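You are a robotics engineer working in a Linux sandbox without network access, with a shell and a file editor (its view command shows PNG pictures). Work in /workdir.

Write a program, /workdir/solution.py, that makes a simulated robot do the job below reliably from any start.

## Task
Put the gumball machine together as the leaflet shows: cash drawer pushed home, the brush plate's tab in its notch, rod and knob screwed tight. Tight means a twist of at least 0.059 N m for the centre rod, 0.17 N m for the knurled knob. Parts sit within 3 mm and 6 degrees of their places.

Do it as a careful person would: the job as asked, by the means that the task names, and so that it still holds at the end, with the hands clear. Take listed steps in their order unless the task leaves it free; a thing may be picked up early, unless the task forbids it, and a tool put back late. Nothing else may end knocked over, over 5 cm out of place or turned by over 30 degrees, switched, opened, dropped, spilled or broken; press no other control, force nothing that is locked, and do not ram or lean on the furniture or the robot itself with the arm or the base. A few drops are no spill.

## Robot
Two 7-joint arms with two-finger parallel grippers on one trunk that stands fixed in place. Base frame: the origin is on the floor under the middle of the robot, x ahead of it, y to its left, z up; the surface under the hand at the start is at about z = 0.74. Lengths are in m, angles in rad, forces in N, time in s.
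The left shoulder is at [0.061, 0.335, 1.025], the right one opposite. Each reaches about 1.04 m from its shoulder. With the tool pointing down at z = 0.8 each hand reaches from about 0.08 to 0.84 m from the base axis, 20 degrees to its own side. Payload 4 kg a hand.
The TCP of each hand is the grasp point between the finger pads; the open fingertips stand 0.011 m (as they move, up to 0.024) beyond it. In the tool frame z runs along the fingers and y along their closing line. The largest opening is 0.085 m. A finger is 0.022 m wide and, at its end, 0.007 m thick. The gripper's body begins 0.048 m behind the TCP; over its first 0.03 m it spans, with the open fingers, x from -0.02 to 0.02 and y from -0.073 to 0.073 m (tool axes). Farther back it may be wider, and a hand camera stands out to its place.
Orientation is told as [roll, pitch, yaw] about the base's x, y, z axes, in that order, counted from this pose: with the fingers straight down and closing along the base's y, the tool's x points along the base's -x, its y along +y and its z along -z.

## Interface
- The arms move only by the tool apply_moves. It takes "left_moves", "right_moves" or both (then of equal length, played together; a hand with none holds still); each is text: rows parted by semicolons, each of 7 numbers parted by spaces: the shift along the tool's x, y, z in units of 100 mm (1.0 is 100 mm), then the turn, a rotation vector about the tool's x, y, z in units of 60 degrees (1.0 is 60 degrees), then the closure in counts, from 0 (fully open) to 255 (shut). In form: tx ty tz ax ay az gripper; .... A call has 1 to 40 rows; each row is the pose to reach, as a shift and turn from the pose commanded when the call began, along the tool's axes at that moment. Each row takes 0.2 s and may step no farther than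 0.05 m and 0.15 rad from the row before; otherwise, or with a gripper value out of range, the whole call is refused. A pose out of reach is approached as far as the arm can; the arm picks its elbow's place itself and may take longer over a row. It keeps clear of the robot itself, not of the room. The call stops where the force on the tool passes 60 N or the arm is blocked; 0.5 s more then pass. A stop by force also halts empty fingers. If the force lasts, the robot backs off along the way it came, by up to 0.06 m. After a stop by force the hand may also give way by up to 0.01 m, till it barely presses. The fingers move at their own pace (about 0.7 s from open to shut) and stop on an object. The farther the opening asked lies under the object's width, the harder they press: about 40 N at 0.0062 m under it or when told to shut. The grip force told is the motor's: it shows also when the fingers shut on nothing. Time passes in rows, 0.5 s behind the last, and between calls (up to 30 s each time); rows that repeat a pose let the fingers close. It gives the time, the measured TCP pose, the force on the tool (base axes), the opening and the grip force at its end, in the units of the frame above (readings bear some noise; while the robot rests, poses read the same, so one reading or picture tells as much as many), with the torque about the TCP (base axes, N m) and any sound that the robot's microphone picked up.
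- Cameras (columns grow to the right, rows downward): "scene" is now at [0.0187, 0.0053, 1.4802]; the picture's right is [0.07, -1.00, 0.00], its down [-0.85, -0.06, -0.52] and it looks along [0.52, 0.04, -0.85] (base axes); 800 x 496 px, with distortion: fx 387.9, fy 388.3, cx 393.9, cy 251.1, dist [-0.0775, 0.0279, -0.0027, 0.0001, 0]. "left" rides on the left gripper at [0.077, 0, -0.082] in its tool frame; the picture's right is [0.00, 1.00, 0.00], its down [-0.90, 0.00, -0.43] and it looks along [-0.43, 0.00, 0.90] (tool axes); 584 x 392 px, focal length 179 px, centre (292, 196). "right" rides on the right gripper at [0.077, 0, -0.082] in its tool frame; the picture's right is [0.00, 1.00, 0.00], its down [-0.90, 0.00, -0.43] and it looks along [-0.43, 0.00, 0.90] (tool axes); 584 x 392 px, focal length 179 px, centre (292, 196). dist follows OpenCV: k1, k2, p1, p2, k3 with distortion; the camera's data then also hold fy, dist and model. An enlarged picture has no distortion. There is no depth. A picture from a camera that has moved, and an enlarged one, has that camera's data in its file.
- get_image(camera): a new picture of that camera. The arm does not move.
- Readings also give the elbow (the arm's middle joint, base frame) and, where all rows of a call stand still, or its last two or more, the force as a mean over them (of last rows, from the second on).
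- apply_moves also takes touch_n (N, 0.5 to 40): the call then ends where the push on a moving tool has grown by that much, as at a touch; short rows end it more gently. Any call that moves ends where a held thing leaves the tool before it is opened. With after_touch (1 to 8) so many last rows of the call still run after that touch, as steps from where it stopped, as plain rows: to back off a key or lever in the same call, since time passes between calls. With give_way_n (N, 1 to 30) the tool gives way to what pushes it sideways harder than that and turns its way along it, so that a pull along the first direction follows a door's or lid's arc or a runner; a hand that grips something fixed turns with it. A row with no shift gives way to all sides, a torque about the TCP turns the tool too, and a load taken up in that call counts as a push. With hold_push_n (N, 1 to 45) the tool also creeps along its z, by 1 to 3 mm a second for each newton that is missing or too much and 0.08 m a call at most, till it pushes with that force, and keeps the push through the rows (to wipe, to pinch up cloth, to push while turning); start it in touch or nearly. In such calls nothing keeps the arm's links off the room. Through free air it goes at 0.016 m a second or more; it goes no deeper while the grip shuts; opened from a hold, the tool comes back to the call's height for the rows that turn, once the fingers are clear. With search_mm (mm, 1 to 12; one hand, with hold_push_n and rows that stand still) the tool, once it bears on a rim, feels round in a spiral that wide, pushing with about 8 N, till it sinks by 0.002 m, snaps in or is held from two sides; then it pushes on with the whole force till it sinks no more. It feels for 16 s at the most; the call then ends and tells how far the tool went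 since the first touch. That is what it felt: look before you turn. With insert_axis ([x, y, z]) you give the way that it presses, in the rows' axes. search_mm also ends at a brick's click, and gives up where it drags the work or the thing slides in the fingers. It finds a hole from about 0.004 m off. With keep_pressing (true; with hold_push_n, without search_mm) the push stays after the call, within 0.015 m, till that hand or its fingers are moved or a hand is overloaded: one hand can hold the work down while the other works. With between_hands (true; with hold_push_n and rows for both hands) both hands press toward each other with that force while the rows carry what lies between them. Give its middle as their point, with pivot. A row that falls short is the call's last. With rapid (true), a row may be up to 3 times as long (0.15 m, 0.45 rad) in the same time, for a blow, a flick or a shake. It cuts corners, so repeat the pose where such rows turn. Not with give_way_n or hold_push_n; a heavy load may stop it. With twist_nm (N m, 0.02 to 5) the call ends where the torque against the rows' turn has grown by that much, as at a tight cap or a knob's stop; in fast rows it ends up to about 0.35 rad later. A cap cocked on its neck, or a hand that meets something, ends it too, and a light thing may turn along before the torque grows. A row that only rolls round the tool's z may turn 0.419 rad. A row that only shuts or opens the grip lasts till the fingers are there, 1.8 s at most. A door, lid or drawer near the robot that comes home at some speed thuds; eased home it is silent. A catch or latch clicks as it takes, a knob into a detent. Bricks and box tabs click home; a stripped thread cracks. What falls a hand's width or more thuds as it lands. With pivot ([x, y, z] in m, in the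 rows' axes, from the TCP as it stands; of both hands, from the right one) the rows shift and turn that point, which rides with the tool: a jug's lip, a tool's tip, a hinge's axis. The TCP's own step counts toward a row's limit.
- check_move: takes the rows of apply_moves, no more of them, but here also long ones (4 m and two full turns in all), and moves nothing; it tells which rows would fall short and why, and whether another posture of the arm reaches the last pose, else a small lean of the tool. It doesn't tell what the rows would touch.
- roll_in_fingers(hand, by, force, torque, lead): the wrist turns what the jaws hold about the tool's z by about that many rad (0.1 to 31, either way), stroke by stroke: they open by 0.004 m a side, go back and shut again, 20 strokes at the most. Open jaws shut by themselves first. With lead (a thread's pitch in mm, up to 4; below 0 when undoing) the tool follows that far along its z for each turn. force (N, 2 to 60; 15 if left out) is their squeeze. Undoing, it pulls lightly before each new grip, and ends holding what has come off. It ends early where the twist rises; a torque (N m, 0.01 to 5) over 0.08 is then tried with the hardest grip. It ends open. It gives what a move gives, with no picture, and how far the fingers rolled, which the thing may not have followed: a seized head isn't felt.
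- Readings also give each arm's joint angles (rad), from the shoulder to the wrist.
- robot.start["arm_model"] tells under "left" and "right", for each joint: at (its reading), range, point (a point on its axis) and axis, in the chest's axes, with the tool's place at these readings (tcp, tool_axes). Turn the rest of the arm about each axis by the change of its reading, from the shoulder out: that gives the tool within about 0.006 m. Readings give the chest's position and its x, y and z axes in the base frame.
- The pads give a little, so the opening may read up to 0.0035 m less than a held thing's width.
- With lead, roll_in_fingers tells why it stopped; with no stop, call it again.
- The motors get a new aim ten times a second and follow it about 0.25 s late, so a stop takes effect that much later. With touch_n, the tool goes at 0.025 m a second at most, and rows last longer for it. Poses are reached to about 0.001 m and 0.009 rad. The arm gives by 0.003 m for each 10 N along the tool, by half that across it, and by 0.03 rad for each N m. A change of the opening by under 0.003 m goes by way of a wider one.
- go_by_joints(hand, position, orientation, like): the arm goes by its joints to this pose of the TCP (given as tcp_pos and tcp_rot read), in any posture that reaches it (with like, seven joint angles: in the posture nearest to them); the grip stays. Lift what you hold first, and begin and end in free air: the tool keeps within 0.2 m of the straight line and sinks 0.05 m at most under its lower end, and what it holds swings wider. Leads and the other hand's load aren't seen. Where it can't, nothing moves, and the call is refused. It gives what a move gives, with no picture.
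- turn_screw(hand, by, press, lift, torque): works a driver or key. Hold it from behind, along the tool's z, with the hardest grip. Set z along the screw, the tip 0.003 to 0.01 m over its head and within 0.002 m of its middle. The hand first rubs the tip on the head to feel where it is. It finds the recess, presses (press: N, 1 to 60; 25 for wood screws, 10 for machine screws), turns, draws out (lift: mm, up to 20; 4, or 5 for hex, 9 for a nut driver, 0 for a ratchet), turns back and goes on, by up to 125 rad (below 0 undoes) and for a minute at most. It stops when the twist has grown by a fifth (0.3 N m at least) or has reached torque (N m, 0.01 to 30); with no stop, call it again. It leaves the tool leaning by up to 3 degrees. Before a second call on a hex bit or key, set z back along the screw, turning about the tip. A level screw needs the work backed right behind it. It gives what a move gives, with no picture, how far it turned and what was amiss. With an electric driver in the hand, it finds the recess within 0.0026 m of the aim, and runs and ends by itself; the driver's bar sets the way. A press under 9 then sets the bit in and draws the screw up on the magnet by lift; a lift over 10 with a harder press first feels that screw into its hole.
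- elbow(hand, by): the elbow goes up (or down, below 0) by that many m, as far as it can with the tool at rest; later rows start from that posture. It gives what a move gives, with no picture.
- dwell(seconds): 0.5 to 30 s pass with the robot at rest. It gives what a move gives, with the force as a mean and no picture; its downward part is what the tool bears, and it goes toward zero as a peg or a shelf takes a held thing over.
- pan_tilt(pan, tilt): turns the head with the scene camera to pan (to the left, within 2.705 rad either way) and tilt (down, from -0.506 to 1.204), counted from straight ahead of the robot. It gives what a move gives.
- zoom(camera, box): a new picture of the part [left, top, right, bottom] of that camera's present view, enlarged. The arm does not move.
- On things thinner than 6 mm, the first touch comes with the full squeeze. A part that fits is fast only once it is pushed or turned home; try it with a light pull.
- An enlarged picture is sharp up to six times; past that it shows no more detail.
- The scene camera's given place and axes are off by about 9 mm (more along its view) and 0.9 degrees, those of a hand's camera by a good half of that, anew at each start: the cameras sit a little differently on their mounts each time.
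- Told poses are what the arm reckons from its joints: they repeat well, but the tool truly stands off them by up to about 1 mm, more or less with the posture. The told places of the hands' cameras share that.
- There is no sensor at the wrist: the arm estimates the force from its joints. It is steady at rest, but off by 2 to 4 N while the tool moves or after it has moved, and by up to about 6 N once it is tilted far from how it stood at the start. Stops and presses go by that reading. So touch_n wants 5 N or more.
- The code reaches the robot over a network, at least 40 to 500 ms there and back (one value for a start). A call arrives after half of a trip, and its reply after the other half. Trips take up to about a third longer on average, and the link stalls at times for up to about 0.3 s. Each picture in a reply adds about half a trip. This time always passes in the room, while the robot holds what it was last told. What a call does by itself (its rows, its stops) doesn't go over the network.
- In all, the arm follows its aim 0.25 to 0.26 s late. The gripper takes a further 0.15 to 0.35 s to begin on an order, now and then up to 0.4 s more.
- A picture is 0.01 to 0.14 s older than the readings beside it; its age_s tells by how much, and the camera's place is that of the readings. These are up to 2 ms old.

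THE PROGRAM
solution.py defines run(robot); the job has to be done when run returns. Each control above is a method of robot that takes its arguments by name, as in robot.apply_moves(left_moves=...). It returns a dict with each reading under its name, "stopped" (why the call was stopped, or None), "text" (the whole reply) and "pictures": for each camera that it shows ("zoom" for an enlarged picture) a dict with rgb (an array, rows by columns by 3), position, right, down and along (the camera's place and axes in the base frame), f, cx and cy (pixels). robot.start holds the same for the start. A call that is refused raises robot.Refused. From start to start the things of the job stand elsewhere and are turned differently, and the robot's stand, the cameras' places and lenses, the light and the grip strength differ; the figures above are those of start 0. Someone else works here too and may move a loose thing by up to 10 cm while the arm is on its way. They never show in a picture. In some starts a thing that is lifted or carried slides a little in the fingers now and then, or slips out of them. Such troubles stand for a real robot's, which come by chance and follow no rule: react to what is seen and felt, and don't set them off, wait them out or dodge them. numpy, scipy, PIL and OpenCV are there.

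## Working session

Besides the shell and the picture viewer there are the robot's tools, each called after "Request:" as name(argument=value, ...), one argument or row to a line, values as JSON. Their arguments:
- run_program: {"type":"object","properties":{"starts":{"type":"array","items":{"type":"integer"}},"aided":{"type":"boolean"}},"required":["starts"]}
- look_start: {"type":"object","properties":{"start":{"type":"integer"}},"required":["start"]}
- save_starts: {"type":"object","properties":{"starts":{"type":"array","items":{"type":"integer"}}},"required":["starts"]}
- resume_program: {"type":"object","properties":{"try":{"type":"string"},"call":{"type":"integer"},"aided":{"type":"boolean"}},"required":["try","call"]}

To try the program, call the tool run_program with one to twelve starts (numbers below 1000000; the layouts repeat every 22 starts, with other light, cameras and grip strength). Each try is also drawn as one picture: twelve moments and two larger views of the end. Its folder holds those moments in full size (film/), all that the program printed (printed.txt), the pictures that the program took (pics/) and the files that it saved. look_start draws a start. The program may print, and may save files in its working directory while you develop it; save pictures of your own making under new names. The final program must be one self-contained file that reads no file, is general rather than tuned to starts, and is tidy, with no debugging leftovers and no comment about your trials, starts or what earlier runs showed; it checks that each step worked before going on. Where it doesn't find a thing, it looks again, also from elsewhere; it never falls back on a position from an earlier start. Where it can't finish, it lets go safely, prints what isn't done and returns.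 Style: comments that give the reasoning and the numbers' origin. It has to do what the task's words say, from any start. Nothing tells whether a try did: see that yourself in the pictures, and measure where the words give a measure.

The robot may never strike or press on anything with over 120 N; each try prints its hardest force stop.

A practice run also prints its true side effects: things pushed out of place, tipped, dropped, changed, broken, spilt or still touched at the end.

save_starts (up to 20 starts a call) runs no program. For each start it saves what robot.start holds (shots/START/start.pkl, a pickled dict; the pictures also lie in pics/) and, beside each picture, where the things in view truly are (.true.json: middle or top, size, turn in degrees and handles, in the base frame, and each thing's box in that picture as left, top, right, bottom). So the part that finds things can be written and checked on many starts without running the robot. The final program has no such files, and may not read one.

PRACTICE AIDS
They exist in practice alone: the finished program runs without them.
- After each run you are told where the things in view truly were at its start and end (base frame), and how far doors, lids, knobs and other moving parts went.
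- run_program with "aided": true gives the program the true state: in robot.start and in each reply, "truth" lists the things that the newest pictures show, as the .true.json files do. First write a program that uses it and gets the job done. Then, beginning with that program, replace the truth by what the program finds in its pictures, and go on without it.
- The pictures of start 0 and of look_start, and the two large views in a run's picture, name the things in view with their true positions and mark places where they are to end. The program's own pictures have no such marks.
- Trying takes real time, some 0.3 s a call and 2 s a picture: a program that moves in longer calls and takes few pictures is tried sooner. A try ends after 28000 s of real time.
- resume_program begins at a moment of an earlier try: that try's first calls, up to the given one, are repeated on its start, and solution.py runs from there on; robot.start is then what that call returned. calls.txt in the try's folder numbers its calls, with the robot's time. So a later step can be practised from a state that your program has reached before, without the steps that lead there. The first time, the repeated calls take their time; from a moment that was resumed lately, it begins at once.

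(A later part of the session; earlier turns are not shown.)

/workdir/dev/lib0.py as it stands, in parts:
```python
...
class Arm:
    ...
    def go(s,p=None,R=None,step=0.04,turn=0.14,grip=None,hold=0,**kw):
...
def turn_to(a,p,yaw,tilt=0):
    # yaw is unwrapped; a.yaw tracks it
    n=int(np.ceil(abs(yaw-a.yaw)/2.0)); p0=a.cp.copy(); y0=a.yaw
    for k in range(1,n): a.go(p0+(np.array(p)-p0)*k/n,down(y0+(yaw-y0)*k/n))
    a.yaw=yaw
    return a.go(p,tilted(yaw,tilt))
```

View /workdir/pics/m1.png

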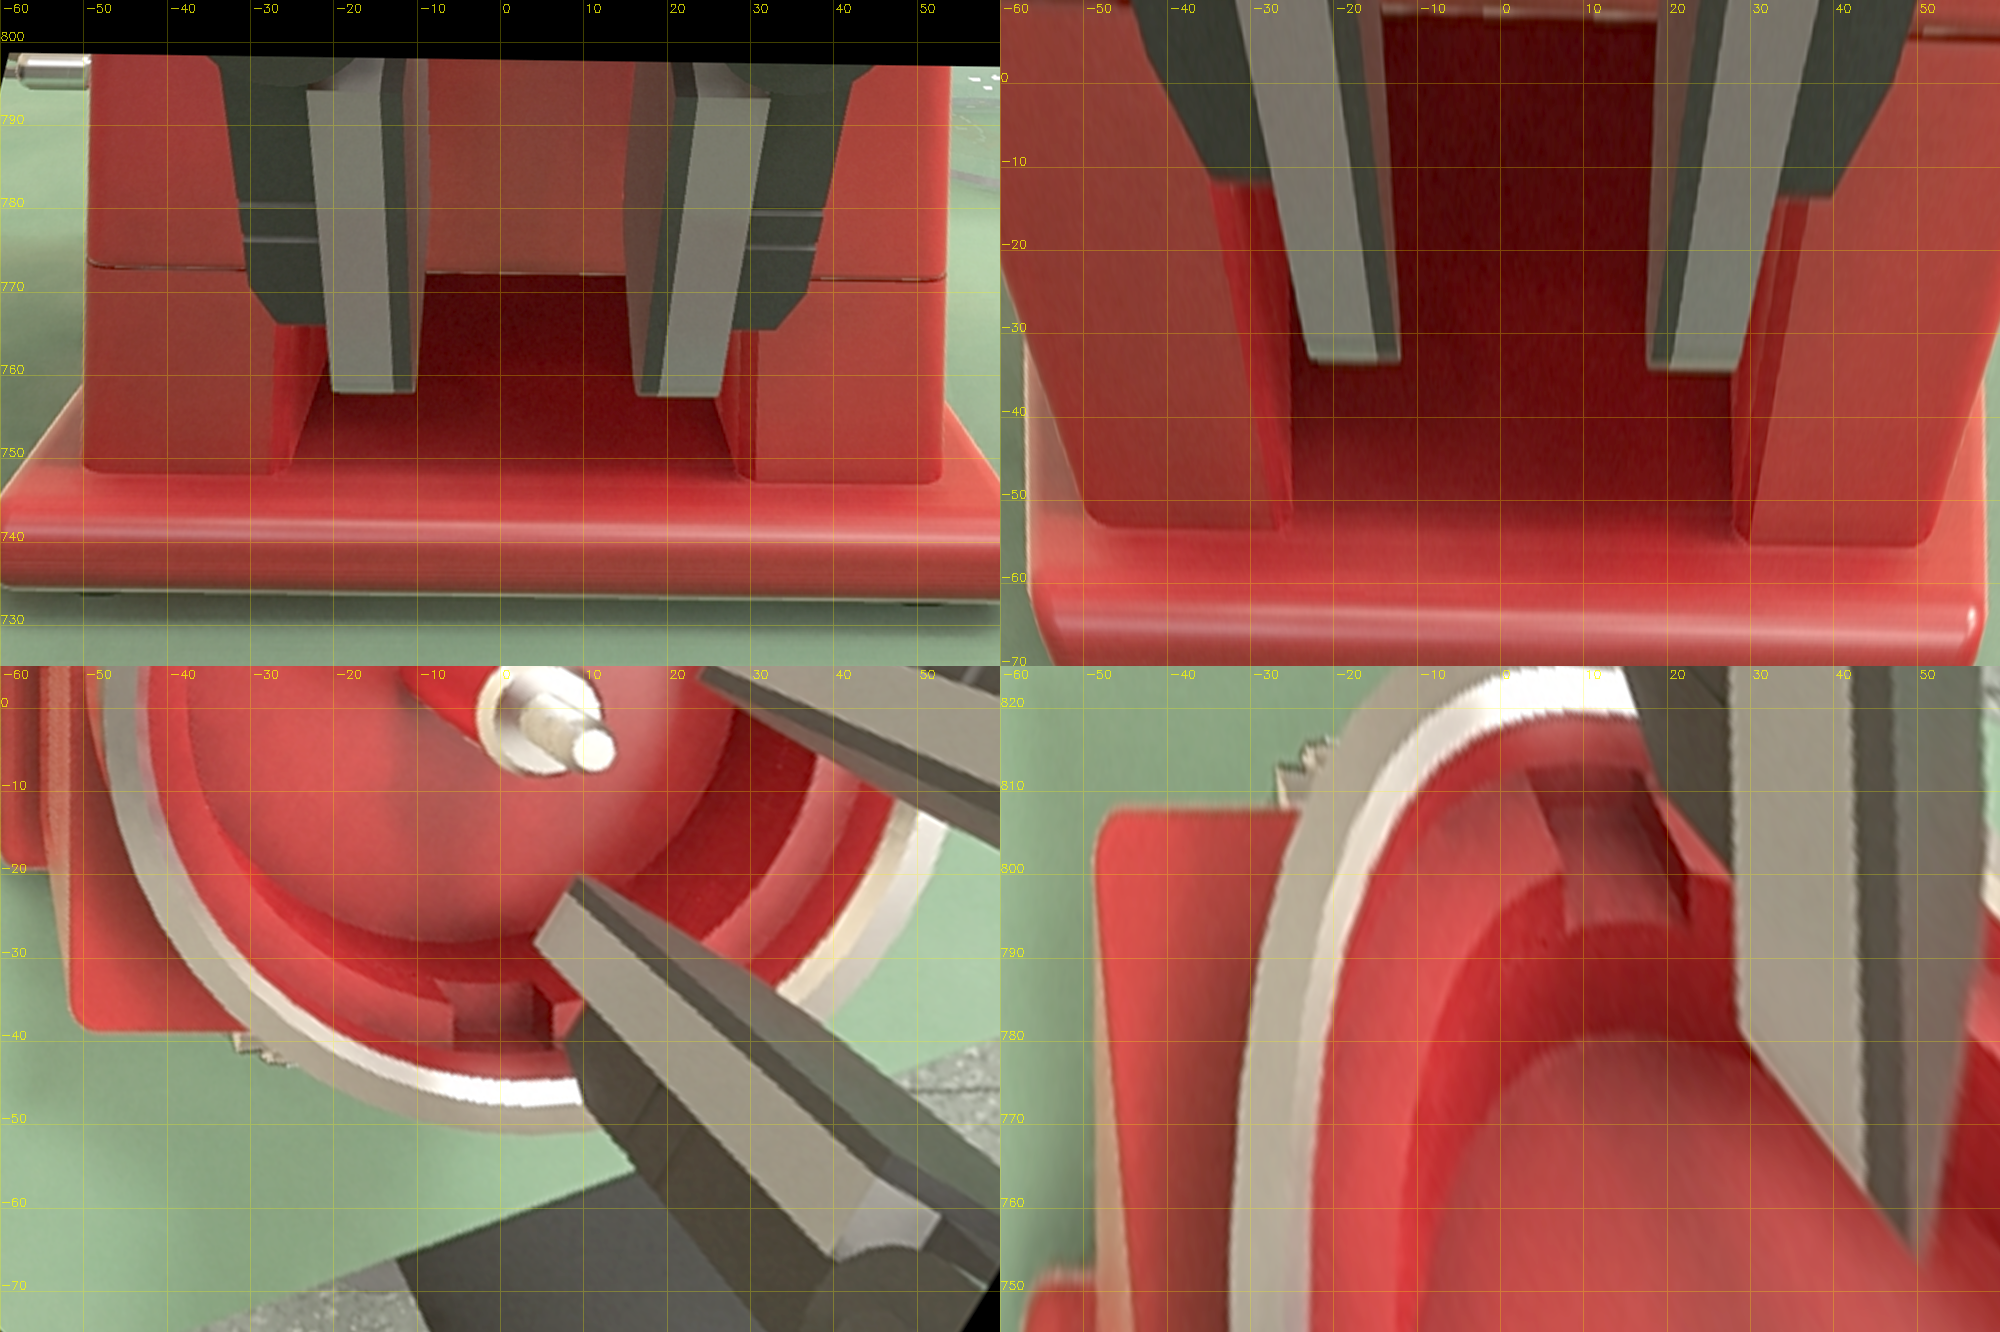

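View /workdir/pics/m2.png

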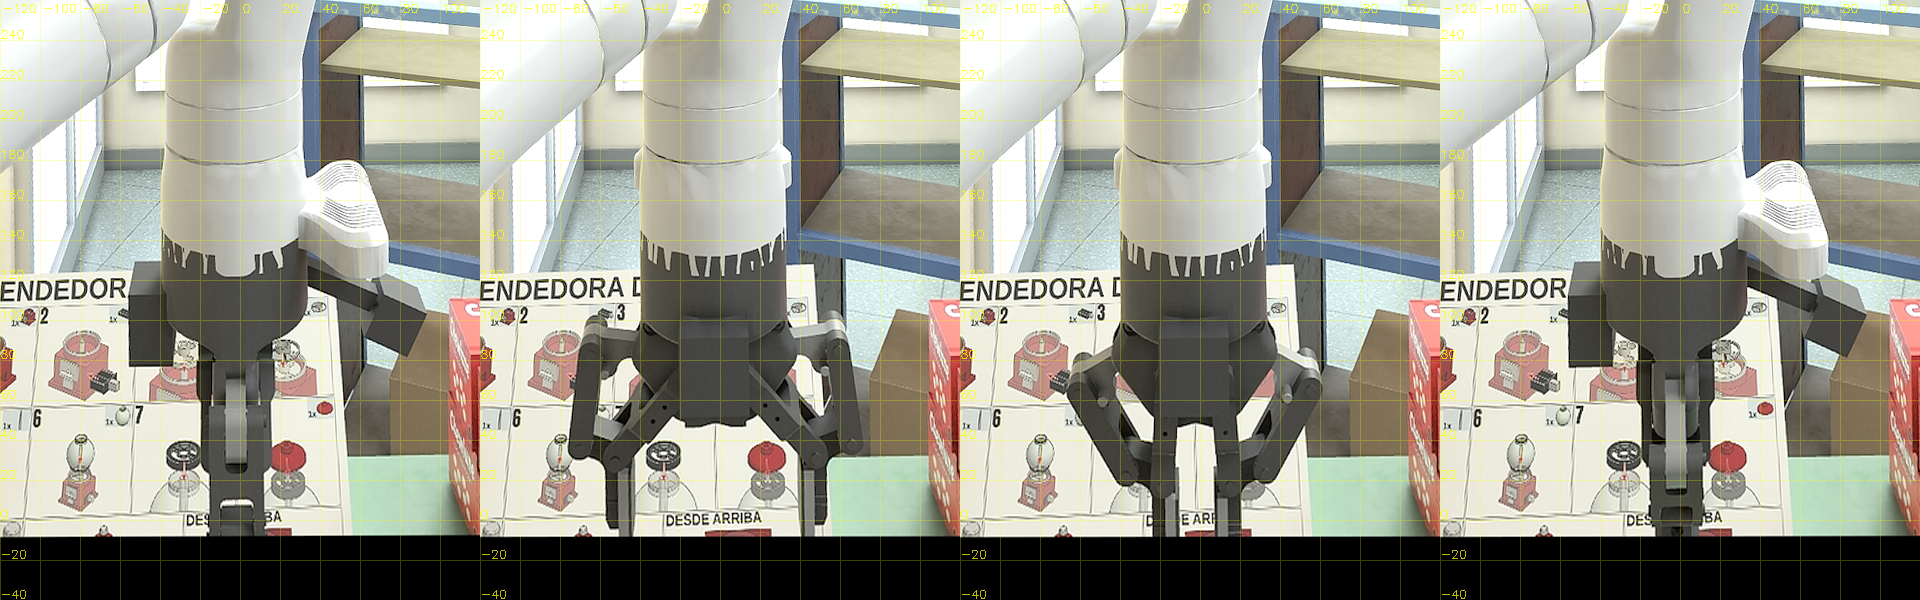

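```bash
cd /workdir/dev; python3 - <<'E'
import pickle,numpy as np
from scipy.spatial.transform import Rotation as Rot
np.set_printoptions(precision=5,suppress=True)
log=pickle.load(open('../runs/004_start4/log.pkl','rb'))
for side in('left','right'):
    P=[];A=[]
    for n,s,p,R,z,*_ in log:
        if s==side:
            P.append(R.T@(z['position']-p)); A.append(Rot.from_matrix(R.T@np.array([z['right'],z['down'],z['along']]).T))
    m=Rot.concatenate(A).mean(); print(np.mean(P,0),np.std(P,0),m.as_matrix(),np.std([(m.inv()*a).as_rotvec() for a in A],0))
print(log[0][4]['position'],log[0][4]['right'])
E
cat > e5.py <<'E'
def run(robot):
    L=Arm(robot,'left'); Rr=Arm(robot,'right'); L.yaw=Rr.yaw=0
    L.go([0.33,0.33,1.12],grip=235); Rr.go([0.33,-0.33,1.12],grip=235)
    turn_to(L,[0.33,0.34,1.12],np.pi); turn_to(Rr,[0.33,-0.34,1.12],-np.pi)
    print(L.q,Rr.q)
    robot.pan_tilt(pan=0.1,tilt=0.85)
    r=robot.get_image(camera='scene'); out={'full':r['pictures']['scene'],'truth':r['truth'],'zoom':[]}
    for x in (120,390):
        for y in (110,270):
            z=robot.zoom(camera='scene',box=[x,y,x+290,y+180]); out['zoom'].append(z['pictures']['zoom'])
    pickle.dump(out,open('log.pkl','wb'))
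E
cat lib0.py e5.py > ../solution.py
```

```text
[ 0.07693  0.00014 -0.081  ] [0.00088 0.00086 0.00039] [[ 0.00058 -0.9027  -0.43027]
 [ 1.       0.00059  0.00011]
 [ 0.00016 -0.43027  0.9027 ]] [0.00092 0.00076 0.00082]
[ 0.0768  -0.00001 -0.08194] [0.00044 0.00034 0.00043] [[ 0.00085 -0.90271 -0.43025]
 [ 1.       0.00081  0.00028]
 [ 0.0001  -0.43025  0.90271]] [0.00098 0.00101 0.00081]
[ 0.5092 -0.197   0.9423] [ 0.2938 -0.9558  0.0041]
```

Request:
run_program(
  starts=[0,1,2,3,4,5,6,7,8,9,10,11],
  aided=true,
)

```text
start 0: the program ran to its end; ended at 26 s after 12 calls; force stops 0; side effects: none; picture: runs/007_start0/film.png
truly, at the start (base frame, m): gumball machine body middle [0.649, 0.014, 0.797], turned 161.0 degrees; cash drawer middle [0.473, -0.191, 0.752], turned -130.0 degrees; dispensing wheel middle [0.516, 0.016, 0.753], turned -88.0 degrees; brush plate middle [0.476, 0.242, 0.747], turned 79.0 degrees; machine globe middle [0.61, 0.256, 0.796], turned 8.0 degrees; top ring middle [0.412, 0.029, 0.746], turned -136.0 degrees; machine lid middle [0.542, -0.306, 0.753], turned -93.0 degrees; centre rod middle [0.658, -0.124, 0.819], turned -93.0 degrees; knurled knob middle [0.751, -0.27, 0.749], turned 4.0 degrees; peg block middle [0.658, -0.124, 0.753], turned -93.0 degrees; gumball refill carton middle [0.88, -0.315, 0.89], turned -91.0 degrees
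truly, at the end (base frame, m): gumball machine body middle [0.649, 0.014, 0.797], turned 161.0 degrees; cash drawer middle [0.473, -0.191, 0.752], turned -130.0 degrees; dispensing wheel middle [0.516, 0.016, 0.753], turned -88.0 degrees; brush plate middle [0.476, 0.242, 0.747], turned 79.0 degrees; machine globe middle [0.61, 0.256, 0.796], turned 8.0 degrees; top ring middle [0.412, 0.029, 0.746], turned -136.0 degrees; machine lid middle [0.542, -0.306, 0.753], turned -93.0 degrees; centre rod middle [0.658, -0.124, 0.819], turned -93.0 degrees; knurled knob middle [0.751, -0.27, 0.749], turned 4.0 degrees
[ 0.201 -0.11   0.209  1.721  0.024  1.531  0.009] [-2.255  0.127 -2.285  1.7    0.096  1.527 -0.042]

start 1: the program ran to its end; ended at 20 s after 12 calls; force stops 0; side effects: none; picture: runs/007_start1/film.png
truly, at the start (base frame, m): gumball machine body middle [0.656, 0.186, 0.797], turned 36.0 degrees; cash drawer middle [0.794, -0.173, 0.752], turned 28.0 degrees; dispensing wheel middle [0.82, 0.109, 0.753], turned -153.0 degrees; brush plate middle [0.539, 0.417, 0.747], turned -106.0 degrees; machine globe middle [0.704, 0.433, 0.796], turned -161.0 degrees; top ring middle [0.494, -0.059, 0.746], turned -124.0 degrees; machine lid middle [0.564, -0.193, 0.753], turned 100.0 degrees; centre rod middle [0.658, -0.033, 0.819], turned -120.0 degrees; knurled knob middle [0.496, -0.136, 0.749], turned 2.0 degrees; peg block middle [0.658, -0.033, 0.753], turned -120.0 degrees
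truly, at the end (base frame, m): gumball machine body middle [0.656, 0.186, 0.797], turned 36.0 degrees; cash drawer middle [0.794, -0.173, 0.752], turned 28.0 degrees; dispensing wheel middle [0.82, 0.109, 0.753], turned -153.0 degrees; brush plate middle [0.539, 0.417, 0.747], turned -106.0 degrees; machine globe middle [0.704, 0.433, 0.796], turned -161.0 degrees; top ring middle [0.494, -0.059, 0.746], turned -124.0 degrees; machine lid middle [0.564, -0.193, 0.753], turned 100.0 degrees; centre rod middle [0.658, -0.033, 0.819], turned -120.0 degrees; knurled knob middle [0.496, -0.136, 0.749], turned 2.0 degrees
[-2.316  0.122 -2.325  1.7    0.086  1.527 -0.016] [ 0.199 -0.11   0.206  1.721  0.024  1.532  0.003]

start 2: the program ran to its end; ended at 22 s after 12 calls; force stops 0; side effects: none; picture: runs/007_start2/film.png
truly, at the start (base frame, m): gumball machine body middle [0.607, 0.068, 0.797], turned -21.0 degrees; cash drawer middle [0.533, -0.076, 0.752], turned -20.0 degrees; dispensing wheel middle [0.51, 0.217, 0.753], turned -105.0 degrees; brush plate middle [0.596, 0.425, 0.747], turned 30.0 degrees; machine globe middle [0.691, 0.24, 0.796], turned -79.0 degrees; top ring middle [0.558, -0.301, 0.746], turned -35.0 degrees; machine lid middle [0.766, 0.039, 0.753], turned -136.0 degrees; centre rod middle [0.724, -0.158, 0.819], turned -125.0 degrees; knurled knob middle [0.644, -0.219, 0.749], turned -62.0 degrees
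truly, at the end (base frame, m): gumball machine body middle [0.607, 0.068, 0.797], turned -21.0 degrees; cash drawer middle [0.533, -0.076, 0.752], turned -20.0 degrees; dispensing wheel middle [0.51, 0.217, 0.753], turned -105.0 degrees; brush plate middle [0.596, 0.425, 0.747], turned 30.0 degrees; machine globe middle [0.691, 0.24, 0.796], turned -79.0 degrees; top ring middle [0.558, -0.301, 0.746], turned -35.0 degrees; machine lid middle [0.766, 0.039, 0.753], turned -136.0 degrees; centre rod middle [0.724, -0.158, 0.819], turned -125.0 degrees; knurled knob middle [0.644, -0.219, 0.749], turned -62.0 degrees
[-2.323  0.124 -2.334  1.702  0.087  1.525 -0.023] [ 0.19  -0.11   0.202  1.723  0.021  1.527  0.01 ]

start 3: the program ran to its end; ended at 20 s after 12 calls; force stops 0; side effects: none; picture: runs/007_start3/film.png
truly, at the start (base frame, m): gumball machine body middle [0.71, 0.209, 0.797], turned -98.0 degrees; cash drawer middle [0.544, -0.143, 0.752], turned 136.0 degrees; dispensing wheel middle [0.539, 0.271, 0.753], turned -128.0 degrees; brush plate middle [0.482, 0.427, 0.747], turned -4.0 degrees; machine globe middle [0.668, 0.431, 0.796], turned 100.0 degrees; top ring middle [0.76, 0.065, 0.746], turned 74.0 degrees; machine lid middle [0.708, -0.23, 0.753], turned 39.0 degrees; centre rod middle [0.611, -0.02, 0.819], turned -130.0 degrees; knurled knob middle [0.45, 0.124, 0.749], turned -44.0 degrees; peg block middle [0.611, -0.02, 0.753], turned -130.0 degrees
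truly, at the end (base frame, m): gumball machine body middle [0.71, 0.209, 0.797], turned -98.0 degrees; cash drawer middle [0.544, -0.143, 0.752], turned 136.0 degrees; dispensing wheel middle [0.539, 0.271, 0.753], turned -128.0 degrees; brush plate middle [0.482, 0.427, 0.747], turned -4.0 degrees; machine globe middle [0.668, 0.431, 0.796], turned 100.0 degrees; top ring middle [0.76, 0.065, 0.746], turned 74.0 degrees; machine lid middle [0.708, -0.23, 0.753], turned 39.0 degrees; centre rod middle [0.611, -0.02, 0.819], turned -130.0 degrees; knurled knob middle [0.45, 0.124, 0.749], turned -44.0 degrees
[-2.321  0.12  -2.33   1.698  0.086  1.529 -0.019] [ 0.206 -0.11   0.216  1.721  0.023  1.531  0.003]

start 4: the program ran to its end; ended at 20 s after 12 calls; force stops 0; side effects: none; picture: runs/007_start4/film.png
truly, at the start (base frame, m): gumball machine body middle [0.655, 0.181, 0.797], turned -42.0 degrees; cash drawer middle [0.51, -0.197, 0.752], turned 179.0 degrees; dispensing wheel middle [0.475, 0.222, 0.753], turned -23.0 degrees; brush plate middle [0.489, 0.076, 0.747], turned 106.0 degrees; machine globe middle [0.589, 0.381, 0.796], turned 111.0 degrees; top ring middle [0.457, -0.074, 0.746], turned 100.0 degrees; machine lid middle [0.623, -0.109, 0.753], turned 3.0 degrees; centre rod middle [0.708, -0.138, 0.819], turned -91.0 degrees; knurled knob middle [0.572, 0.003, 0.749], turned -131.0 degrees
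truly, at the end (base frame, m): gumball machine body middle [0.655, 0.181, 0.797], turned -42.0 degrees; cash drawer middle [0.51, -0.197, 0.752], turned 179.0 degrees; dispensing wheel middle [0.475, 0.222, 0.753], turned -23.0 degrees; brush plate middle [0.489, 0.076, 0.747], turned 106.0 degrees; machine globe middle [0.589, 0.381, 0.796], turned 111.0 degrees; top ring middle [0.457, -0.074, 0.746], turned 100.0 degrees; machine lid middle [0.623, -0.109, 0.753], turned 3.0 degrees; centre rod middle [0.708, -0.138, 0.819], turned -91.0 degrees; knurled knob middle [0.572, 0.003, 0.749], turned -131.0 degrees
[-2.347  0.12  -2.351  1.7    0.082  1.527 -0.014] [ 0.194 -0.11   0.201  1.721  0.024  1.531  0.003]

start 5: the program ran to its end; ended at 20 s after 12 calls; force stops 0; side effects: none; picture: runs/007_start5/film.png
truly, at the start (base frame, m): gumball machine body middle [0.57, 0.021, 0.797], turned -62.0 degrees; cash drawer middle [0.554, -0.286, 0.752], turned 130.0 degrees; dispensing wheel middle [0.727, 0.125, 0.753], turned 123.0 degrees; brush plate middle [0.548, 0.173, 0.747], turned 167.0 degrees; machine globe middle [0.685, 0.253, 0.796], turned -88.0 degrees; top ring middle [0.817, -0.007, 0.746], turned -91.0 degrees; machine lid middle [0.75, -0.261, 0.753], turned -95.0 degrees; centre rod middle [0.705, -0.081, 0.819], turned -85.0 degrees; knurled knob middle [0.556, -0.163, 0.749], turned 171.0 degrees; peg block middle [0.705, -0.081, 0.753], turned -85.0 degrees
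truly, at the end (base frame, m): gumball machine body middle [0.57, 0.021, 0.797], turned -62.0 degrees; cash drawer middle [0.554, -0.286, 0.752], turned 130.0 degrees; dispensing wheel middle [0.727, 0.125, 0.753], turned 123.0 degrees; brush plate middle [0.548, 0.173, 0.747], turned 167.0 degrees; machine globe middle [0.685, 0.253, 0.796], turned -88.0 degrees; top ring middle [0.817, -0.007, 0.746], turned -91.0 degrees; machine lid middle [0.75, -0.261, 0.753], turned -95.0 degrees; centre rod middle [0.705, -0.081, 0.819], turned -85.0 degrees; knurled knob middle [0.556, -0.163, 0.749], turned 171.0 degrees
STOP stopped in row 6 (left hand): the arm was blocked; the commanded pose is now the measured one [ 0.0411 -0.0291 -0.0207]
[-2.053  0.145 -2.117  1.686  0.117  1.541 -0.075] [-2.288  0.124 -2.304  1.698  0.089  1.527 -0.024]

start 6: the program ran to its end; ended at 23 s after 12 calls; force stops 0; side effects: none; picture: runs/007_start6/film.png
truly, at the start (base frame, m): gumball machine body middle [0.587, 0.094, 0.797], turned 130.0 degrees; cash drawer middle [0.495, -0.078, 0.752], turned -94.0 degrees; dispensing wheel middle [0.43, 0.186, 0.753], turned -152.0 degrees; brush plate middle [0.478, 0.374, 0.747], turned 45.0 degrees; machine globe middle [0.615, 0.326, 0.796], turned 77.0 degrees; top ring middle [0.758, -0.088, 0.746], turned 52.0 degrees; machine lid middle [0.736, -0.326, 0.753], turned -155.0 degrees; centre rod middle [0.603, -0.101, 0.819], turned -98.0 degrees; knurled knob middle [0.44, 0.021, 0.749], turned -173.0 degrees; peg block middle [0.603, -0.101, 0.753], turned -98.0 degrees
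truly, at the end (base frame, m): gumball machine body middle [0.587, 0.094, 0.797], turned 130.0 degrees; cash drawer middle [0.495, -0.078, 0.752], turned -94.0 degrees; dispensing wheel middle [0.43, 0.186, 0.753], turned -152.0 degrees; brush plate middle [0.478, 0.374, 0.747], turned 45.0 degrees; machine globe middle [0.615, 0.326, 0.796], turned 77.0 degrees; top ring middle [0.758, -0.088, 0.746], turned 52.0 degrees; machine lid middle [0.736, -0.326, 0.753], turned -155.0 degrees; centre rod middle [0.603, -0.101, 0.819], turned -98.0 degrees; knurled knob middle [0.44, 0.021, 0.749], turned -173.0 degrees
[-2.318  0.12  -2.33   1.698  0.087  1.529 -0.023] [ 0.173 -0.113  0.187  1.726  0.019  1.525  0.014]

start 7: the program ran to its end; ended at 20 s after 12 calls; force stops 0; side effects: none; picture: runs/007_start7/film.png
truly, at the start (base frame, m): gumball machine body middle [0.684, 0.108, 0.797], turned -165.0 degrees; cash drawer middle [0.526, -0.26, 0.752], turned -168.0 degrees; dispensing wheel middle [0.573, 0.243, 0.753], turned -96.0 degrees; brush plate middle [0.759, 0.365, 0.747], turned -161.0 degrees; machine globe middle [0.842, 0.196, 0.796], turned 93.0 degrees; top ring middle [0.501, 0.073, 0.746], turned -71.0 degrees; machine lid middle [0.676, -0.243, 0.753], turned -135.0 degrees; centre rod middle [0.821, -0.032, 0.819], turned -101.0 degrees; knurled knob middle [0.577, -0.04, 0.749], turned -1.0 degrees
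truly, at the end (base frame, m): gumball machine body middle [0.684, 0.108, 0.797], turned -165.0 degrees; cash drawer middle [0.526, -0.26, 0.752], turned -168.0 degrees; dispensing wheel middle [0.573, 0.243, 0.753], turned -96.0 degrees; brush plate middle [0.759, 0.365, 0.747], turned -161.0 degrees; machine globe middle [0.842, 0.196, 0.796], turned 93.0 degrees; top ring middle [0.501, 0.073, 0.746], turned -71.0 degrees; machine lid middle [0.676, -0.243, 0.753], turned -135.0 degrees; centre rod middle [0.821, -0.032, 0.819], turned -101.0 degrees; knurled knob middle [0.577, -0.04, 0.749], turned -1.0 degrees
[-2.22   0.134 -2.257  1.7    0.101  1.525 -0.044] [ 0.183 -0.11   0.197  1.723  0.017  1.529  0.014]

start 8: the program ran to its end; ended at 18 s after 12 calls; force stops 0; side effects: none; picture: runs/007_start8/film.png
truly, at the start (base frame, m): gumball machine body middle [0.693, 0.283, 0.797], turned 167.0 degrees; cash drawer middle [0.647, -0.041, 0.752], turned 2.0 degrees; dispensing wheel middle [0.538, 0.194, 0.753], turned -18.0 degrees; brush plate middle [0.549, 0.39, 0.747], turned 161.0 degrees; machine globe middle [0.672, 0.505, 0.796], turned -2.0 degrees; top ring middle [0.72, 0.153, 0.746], turned 66.0 degrees; machine lid middle [0.585, -0.202, 0.753], turned 85.0 degrees; centre rod middle [0.661, 0.047, 0.819], turned -103.0 degrees; knurled knob middle [0.51, 0.07, 0.749], turned -94.0 degrees; peg block middle [0.661, 0.047, 0.753], turned -103.0 degrees
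truly, at the end (base frame, m): gumball machine body middle [0.693, 0.283, 0.797], turned 167.0 degrees; cash drawer middle [0.647, -0.041, 0.752], turned 2.0 degrees; dispensing wheel middle [0.538, 0.194, 0.753], turned -18.0 degrees; brush plate middle [0.549, 0.39, 0.747], turned 161.0 degrees; machine globe middle [0.672, 0.505, 0.796], turned -2.0 degrees; top ring middle [0.72, 0.153, 0.746], turned 66.0 degrees; machine lid middle [0.585, -0.202, 0.753], turned 85.0 degrees; centre rod middle [0.661, 0.047, 0.819], turned -103.0 degrees; knurled knob middle [0.51, 0.07, 0.749], turned -94.0 degrees
[-2.227  0.129 -2.26   1.696  0.099  1.531 -0.042] [ 0.208 -0.112  0.222  1.724  0.021  1.527  0.012]

start 9: the program ran to its end; ended at 23 s after 12 calls; force stops 0; side effects: none; picture: runs/007_start9/film.png
truly, at the start (base frame, m): gumball machine body middle [0.518, 0.087, 0.797], turned -110.0 degrees; cash drawer middle [0.565, -0.241, 0.752], turned 133.0 degrees; dispensing wheel middle [0.531, 0.247, 0.753], turned 89.0 degrees; brush plate middle [0.464, 0.35, 0.747], turned 92.0 degrees; machine globe middle [0.692, 0.161, 0.796], turned 96.0 degrees; top ring middle [0.711, -0.026, 0.746], turned 88.0 degrees; machine lid middle [0.704, -0.266, 0.753], turned 155.0 degrees; centre rod middle [0.59, -0.058, 0.819], turned -120.0 degrees; knurled knob middle [0.753, -0.134, 0.749], turned -145.0 degrees; peg block middle [0.59, -0.058, 0.753], turned -120.0 degrees
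truly, at the end (base frame, m): gumball machine body middle [0.518, 0.087, 0.797], turned -110.0 degrees; cash drawer middle [0.565, -0.241, 0.752], turned 133.0 degrees; dispensing wheel middle [0.531, 0.247, 0.753], turned 89.0 degrees; brush plate middle [0.464, 0.35, 0.747], turned 92.0 degrees; machine globe middle [0.692, 0.161, 0.796], turned 96.0 degrees; top ring middle [0.711, -0.026, 0.746], turned 88.0 degrees; machine lid middle [0.704, -0.266, 0.753], turned 155.0 degrees; centre rod middle [0.59, -0.058, 0.819], turned -120.0 degrees; knurled knob middle [0.753, -0.134, 0.749], turned -145.0 degrees
STOP stopped in row 5 (left hand): the arm was blocked; the commanded pose is now the measured one [ 0.084  -0.0665 -0.0459]
[-1.44  -0.243 -1.056  1.698 -0.213  1.564  0.396] [ 0.195 -0.113  0.202  1.726  0.023  1.525  0.005]

start 10: the program ran to its end; ended at 23 s after 12 calls; force stops 0; side effects: none; picture: runs/007_start10/film.png
truly, at the start (base frame, m): gumball machine body middle [0.661, -0.055, 0.797], turned 38.0 degrees; cash drawer middle [0.445, -0.314, 0.752], turned 66.0 degrees; dispensing wheel middle [0.68, 0.111, 0.753], turned 69.0 degrees; brush plate middle [0.832, 0.214, 0.747], turned 22.0 degrees; machine globe middle [0.914, -0.014, 0.796], turned 120.0 degrees; top ring middle [0.745, -0.201, 0.746], turned -24.0 degrees; machine lid middle [0.534, -0.129, 0.753], turned 52.0 degrees; centre rod middle [0.567, -0.257, 0.819], turned -100.0 degrees; knurled knob middle [0.585, 0.027, 0.749], turned 91.0 degrees; peg block middle [0.567, -0.257, 0.753], turned -100.0 degrees; gumball refill carton middle [0.612, -0.562, 0.89], turned -136.0 degrees; gumball refill carton middle [0.612, -0.562,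 0.79], turned -132.0 degrees
truly, at the end (base frame, m): gumball machine body middle [0.661, -0.055, 0.797], turned 38.0 degrees; cash drawer middle [0.445, -0.314, 0.752], turned 66.0 degrees; dispensing wheel middle [0.68, 0.111, 0.753], turned 69.0 degrees; brush plate middle [0.832, 0.214, 0.747], turned 22.0 degrees; machine globe middle [0.914, -0.014, 0.796], turned 120.0 degrees; top ring middle [0.745, -0.201, 0.746], turned -24.0 degrees; machine lid middle [0.534, -0.129, 0.753], turned 52.0 degrees; centre rod middle [0.567, -0.257, 0.819], turned -100.0 degrees; knurled knob middle [0.585, 0.027, 0.749], turned 91.0 degrees; gumball refill carton middle [0.612, -0.562, 0.89], turned -136.0 degrees
[ 0.185 -0.112  0.197  1.723  0.019  1.529  0.01 ] [-2.347  0.122 -2.354  1.702  0.082  1.527 -0.017]

start 11: the program ran to its end; ended at 20 s after 12 calls; force stops 0; side effects: none; picture: runs/007_start11/film.png
truly, at the start (base frame, m): gumball machine body middle [0.542, -0.026, 0.797], turned -60.0 degrees; cash drawer middle [0.452, -0.32, 0.752], turned -49.0 degrees; dispensing wheel middle [0.738, 0.061, 0.753], turned 34.0 degrees; brush plate middle [0.588, 0.174, 0.747], turned 143.0 degrees; machine globe middle [0.612, 0.398, 0.796], turned 68.0 degrees; top ring middle [0.446, -0.18, 0.746], turned 168.0 degrees; machine lid middle [0.626, -0.314, 0.753], turned -159.0 degrees; centre rod middle [0.688, -0.123, 0.819], turned -82.0 degrees; knurled knob middle [0.705, -0.053, 0.749], turned -176.0 degrees; peg block middle [0.688, -0.123, 0.753], turned -82.0 degrees; gumball refill carton middle [0.88, -0.315, 0.89], turned -91.0 degrees
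truly, at the end (base frame, m): gumball machine body middle [0.542, -0.026, 0.797], turned -60.0 degrees; cash drawer middle [0.452, -0.32, 0.752], turned -49.0 degrees; dispensing wheel middle [0.738, 0.061, 0.753], turned 34.0 degrees; brush plate middle [0.588, 0.174, 0.747], turned 143.0 degrees; machine globe middle [0.612, 0.398, 0.796], turned 68.0 degrees; top ring middle [0.446, -0.18, 0.746], turned 168.0 degrees; machine lid middle [0.626, -0.314, 0.753], turned -159.0 degrees; centre rod middle [0.688, -0.123, 0.819], turned -82.0 degrees; knurled knob middle [0.705, -0.053, 0.749], turned -176.0 degrees
STOP stopped in row 4 (left hand): the arm was blocked; the commanded pose is now the measured one [ 0.0991 -0.0582 -0.0349]
[-1.367 -0.225 -1.021  1.702 -0.19   1.555  0.353] [-2.306  0.124 -2.325  1.698  0.093  1.529 -0.028]
```

```bash
cd /workdir; python3 - <<'E'
import cv2,numpy as np,pickle
ims=[pickle.load(open(f'runs/007_start{i}/log.pkl','rb'))['full']['rgb'][:,:,::-1] for i in range(12)]
c=[cv2.resize(i,(600,372),interpolation=cv2.INTER_AREA) for i in ims]
cv2.imwrite('pics/m1.png',np.vstack([np.hstack(c[i:i+3]) for i in range(0,12,3)]))
E
```

```text
(no output)
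```

View /workdir/pics/m1.png

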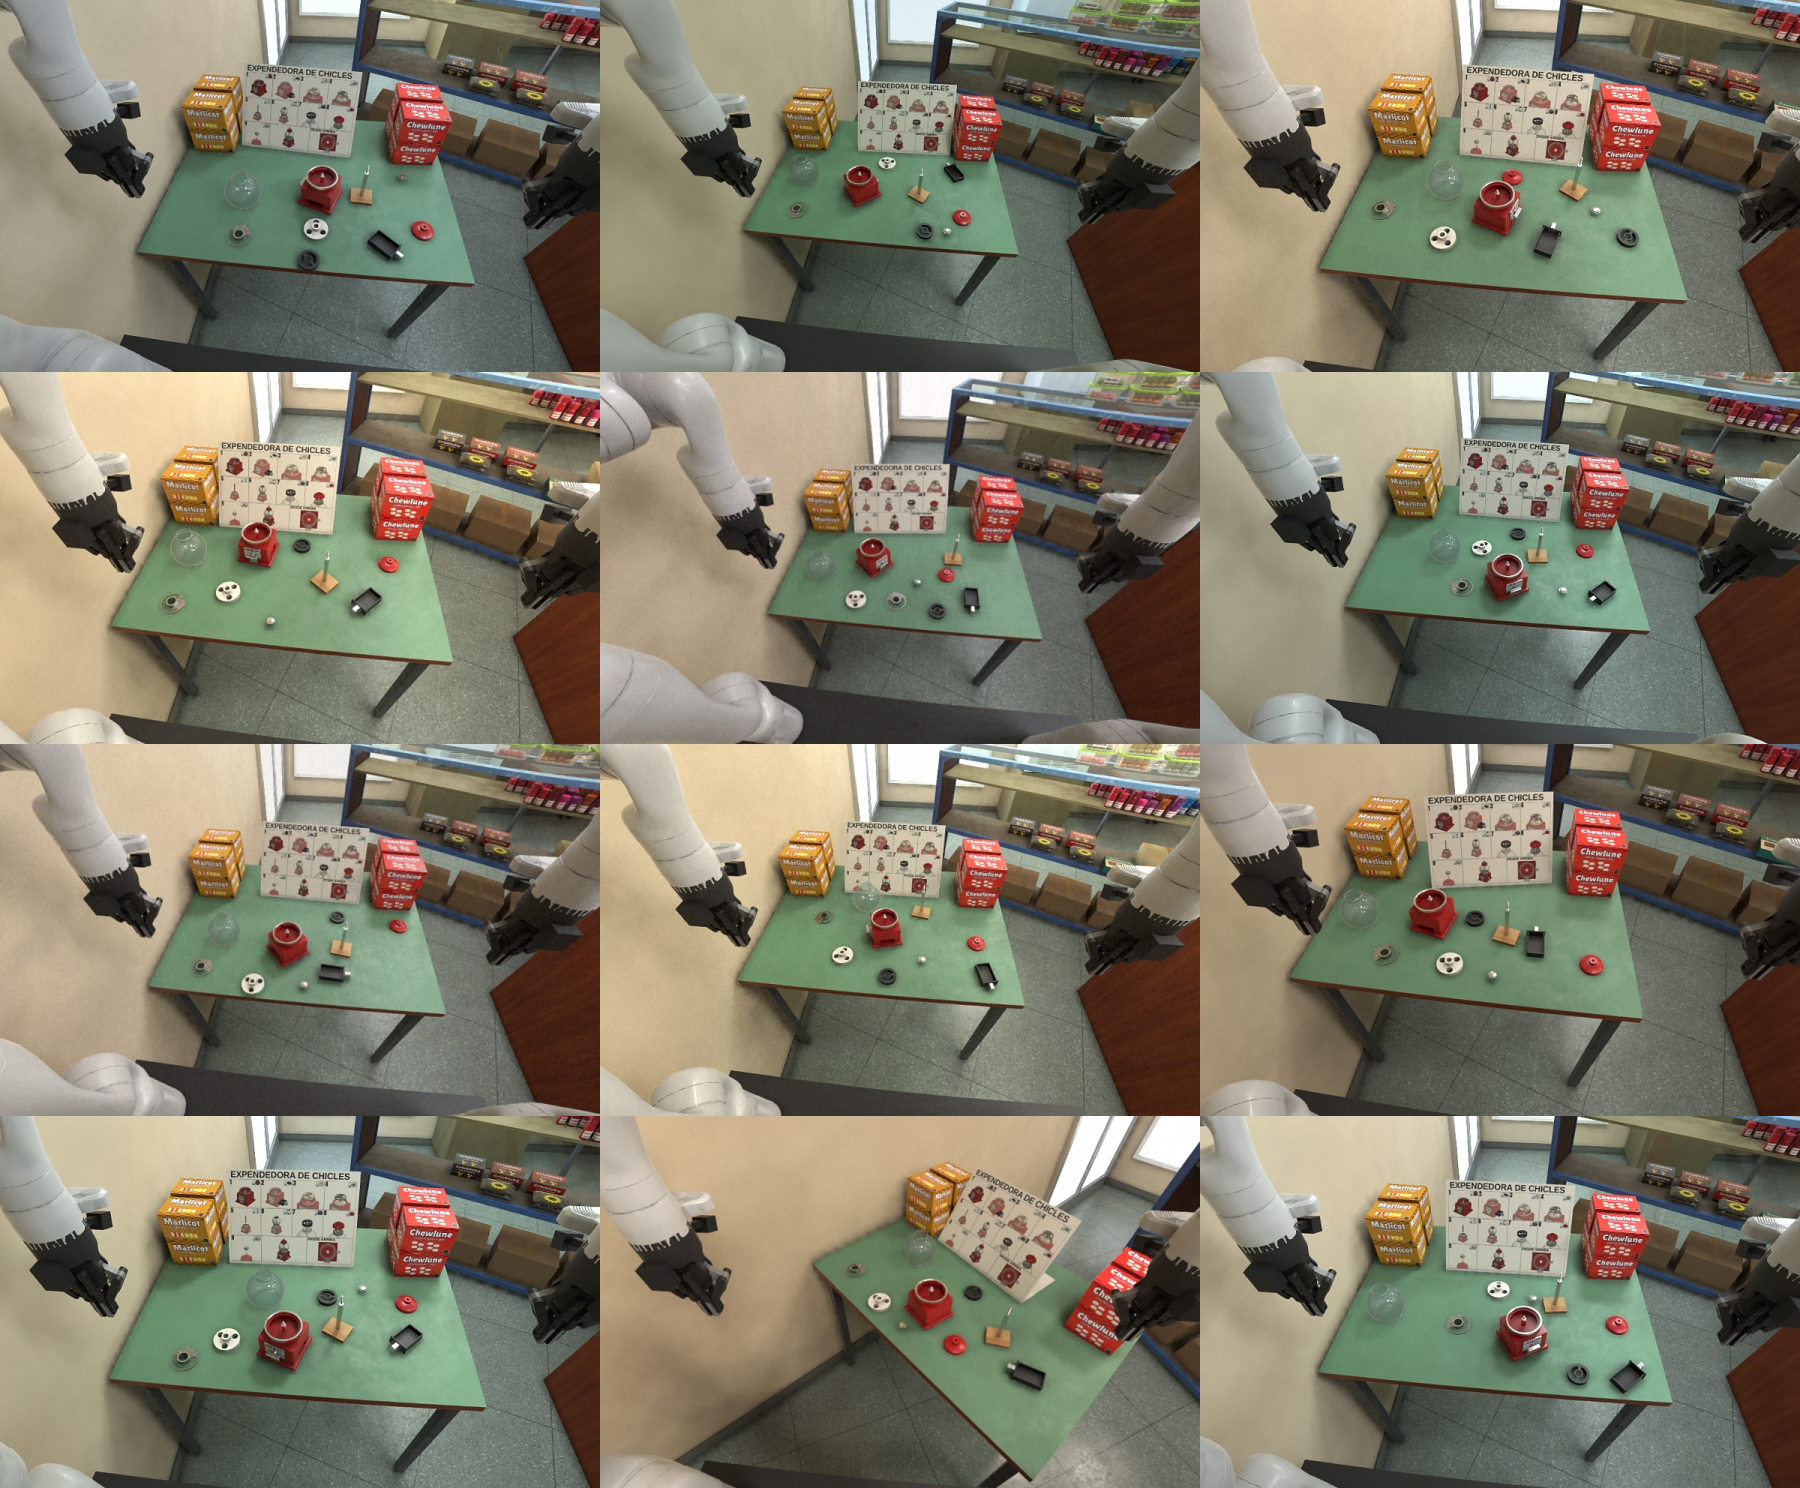

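```bash
cd /workdir/dev; python3 - <<'E'
import pickle,numpy as np
from scipy.spatial.transform import Rotation as Rot
from kin import fk
np.set_printoptions(precision=4,suppress=True,linewidth=150)
R0=np.diag([-1.,1,-1])
for side in('left','right'):
    for i in range(12):
        s=pickle.load(open(f'../shots/{i}/start.pkl','rb')); z=s['pictures'][side]
        p=np.array(s[side+'_tcp_pos']); R=Rot.from_euler('xyz',s[side+'_tcp_rot']).as_matrix()@R0
        m=s['arm_model'][side]; Rm=np.array(m['tool_axes']).T; pm=np.array(m['tcp'])+s['chest position']
        C=np.array([z['right'],z['down'],z['along']]).T
        print(side,i,R.T@(z['position']-p),Rm.T@(z['position']-pm),(Rm.T@C)[:,2],(Rm.T@C)[:,0],z['f'],s['pictures']['scene']['f'],z['rgb'].shape)
E
```

```text
left 0 [ 0.0762 -0.0006 -0.0814] [ 0.0764 -0.0008 -0.0815] [-0.4297  0.      0.903 ] [ 0.0001  1.     -0.    ] 179.3 387.9 (392, 584, 3)
left 1 [ 0.0782  0.0002 -0.0815] [ 0.0781  0.0004 -0.0816] [-0.4313  0.0002  0.9021] [-0.0011  1.     -0.0007] 179.3 325.4 (392, 584, 3)
left 2 [ 0.0773 -0.001  -0.0813] [ 0.0772 -0.0011 -0.0813] [-0.4315 -0.0017  0.9021] [-0.0022  1.      0.0008] 179.3 423.7 (392, 584, 3)
left 3 [ 0.0778  0.0006 -0.0818] [ 0.078   0.0001 -0.0817] [-0.4307  0.0001  0.9024] [0.0004 1.     0.    ] 179.3 397.5 (392, 584, 3)
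left 4 [ 0.0765 -0.0012 -0.0812] [ 0.0766 -0.0014 -0.0812] [-0.4299  0.0002  0.9029] [0.0007 1.     0.0001] 179.3 325.6 (392, 584, 3)
left 5 [ 0.0767 -0.0012 -0.081 ] [ 0.0766 -0.0011 -0.0812] [-0.4295 -0.0007  0.9031] [-0.0009  1.      0.0003] 179.3 362.8 (392, 584, 3)
left 6 [ 0.0762 -0.0008 -0.0815] [ 0.0764 -0.001  -0.0814] [-0.4296 -0.0005  0.903 ] [0.0003 1.     0.0007] 179.3 345.9 (392, 584, 3)
left 7 [ 0.0772 -0.0012 -0.0811] [ 0.077  -0.0011 -0.0811] [-0.4311 -0.0003  0.9023] [-0.0001  1.      0.0003] 179.3 343.8 (392, 584, 3)
left 8 [ 0.0781  0.0001 -0.0814] [ 0.0783  0.0001 -0.0812] [-0.4296 -0.0008  0.903 ] [-0.0003  1.      0.0008] 179.3 428.9 (392, 584, 3)
left 9 [ 0.0758 -0.0003 -0.0814] [ 0.0757 -0.0002 -0.0813] [-0.4311  0.0003  0.9023] [ 0.0002  1.     -0.0004] 179.3 443.4 (392, 584, 3)
left 10 [ 0.0783 -0.0004 -0.0813] [ 0.0782 -0.0003 -0.0811] [-0.4299  0.0005  0.9029] [0.0022 1.     0.0005] 179.3 402.5 (392, 584, 3)
left 11 [ 0.0777 -0.0003 -0.0813] [ 0.0778 -0.0004 -0.0813] [-0.4304  0.0006  0.9027] [ 0.0013  1.     -0.    ] 179.3 415.8 (392, 584, 3)
right 0 [ 0.0772 -0.0001 -0.0818] [ 0.0772 -0.0002 -0.0822] [-0.4302  0.0001  0.9027] [ 0.0002  1.     -0.0001] 179.3 387.9 (392, 584, 3)
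right 1 [ 0.0766  0.     -0.0824] [ 0.0766  0.0004 -0.0823] [-0.4307  0.0003  0.9025] [-0.0014  1.     -0.001 ] 179.3 325.4 (392, 584, 3)
right 2 [ 0.0771 -0.0003 -0.0822] [ 0.0771 -0.     -0.0821] [-0.4315 -0.0014  0.9021] [-0.0019  1.      0.0006] 179.3 423.7 (392, 584, 3)
right 3 [ 0.0768  0.0001 -0.082 ] [ 0.077  -0.0003 -0.0821] [-0.4313 -0.      0.9021] [ 0.0001  1.     -0.    ] 179.3 397.5 (392, 584, 3)
right 4 [ 0.0772  0.0001 -0.0821] [ 0.0772  0.     -0.0822] [-0.4303  0.0004  0.9027] [ 0.0006  1.     -0.0001] 179.3 325.6 (392, 584, 3)
right 5 [ 0.0769  0.0001 -0.0825] [ 0.0769  0.0003 -0.0823] [-0.4295 -0.0007  0.9031] [-0.0006  1.      0.0004] 179.3 362.8 (392, 584, 3)
right 6 [ 0.0773 -0.0001 -0.0821] [ 0.0775 -0.0003 -0.082 ] [-0.43   -0.0005  0.9028] [0.0005 1.     0.0008] 179.3 345.9 (392, 584, 3)
right 7 [ 0.0775  0.0003 -0.082 ] [ 0.0774  0.0003 -0.082 ] [-0.4311 -0.0003  0.9023] [0.0001 1.     0.0004] 179.3 343.8 (392, 584, 3)
right 8 [ 0.0772 -0.0001 -0.082 ] [ 0.0773  0.0002 -0.082 ] [-0.4298 -0.0012  0.903 ] [-0.0004  1.      0.0011] 179.3 428.9 (392, 584, 3)
right 9 [ 0.0771 -0.0001 -0.0817] [ 0.0768 -0.0002 -0.082 ] [-0.431   0.0005  0.9024] [ 0.0002  1.     -0.0005] 179.3 443.4 (392, 584, 3)
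right 10 [ 0.0768  0.0001 -0.0821] [ 0.077  -0.0001 -0.0819] [-0.4299  0.0005  0.9029] [0.0022 1.     0.0005] 179.3 402.5 (392, 584, 3)
right 11 [ 0.0768  0.0004 -0.0821] [ 0.0771  0.0001 -0.0822] [-0.4299  0.0004  0.9028] [0.0015 1.     0.0003] 179.3 415.8 (392, 584, 3)
```

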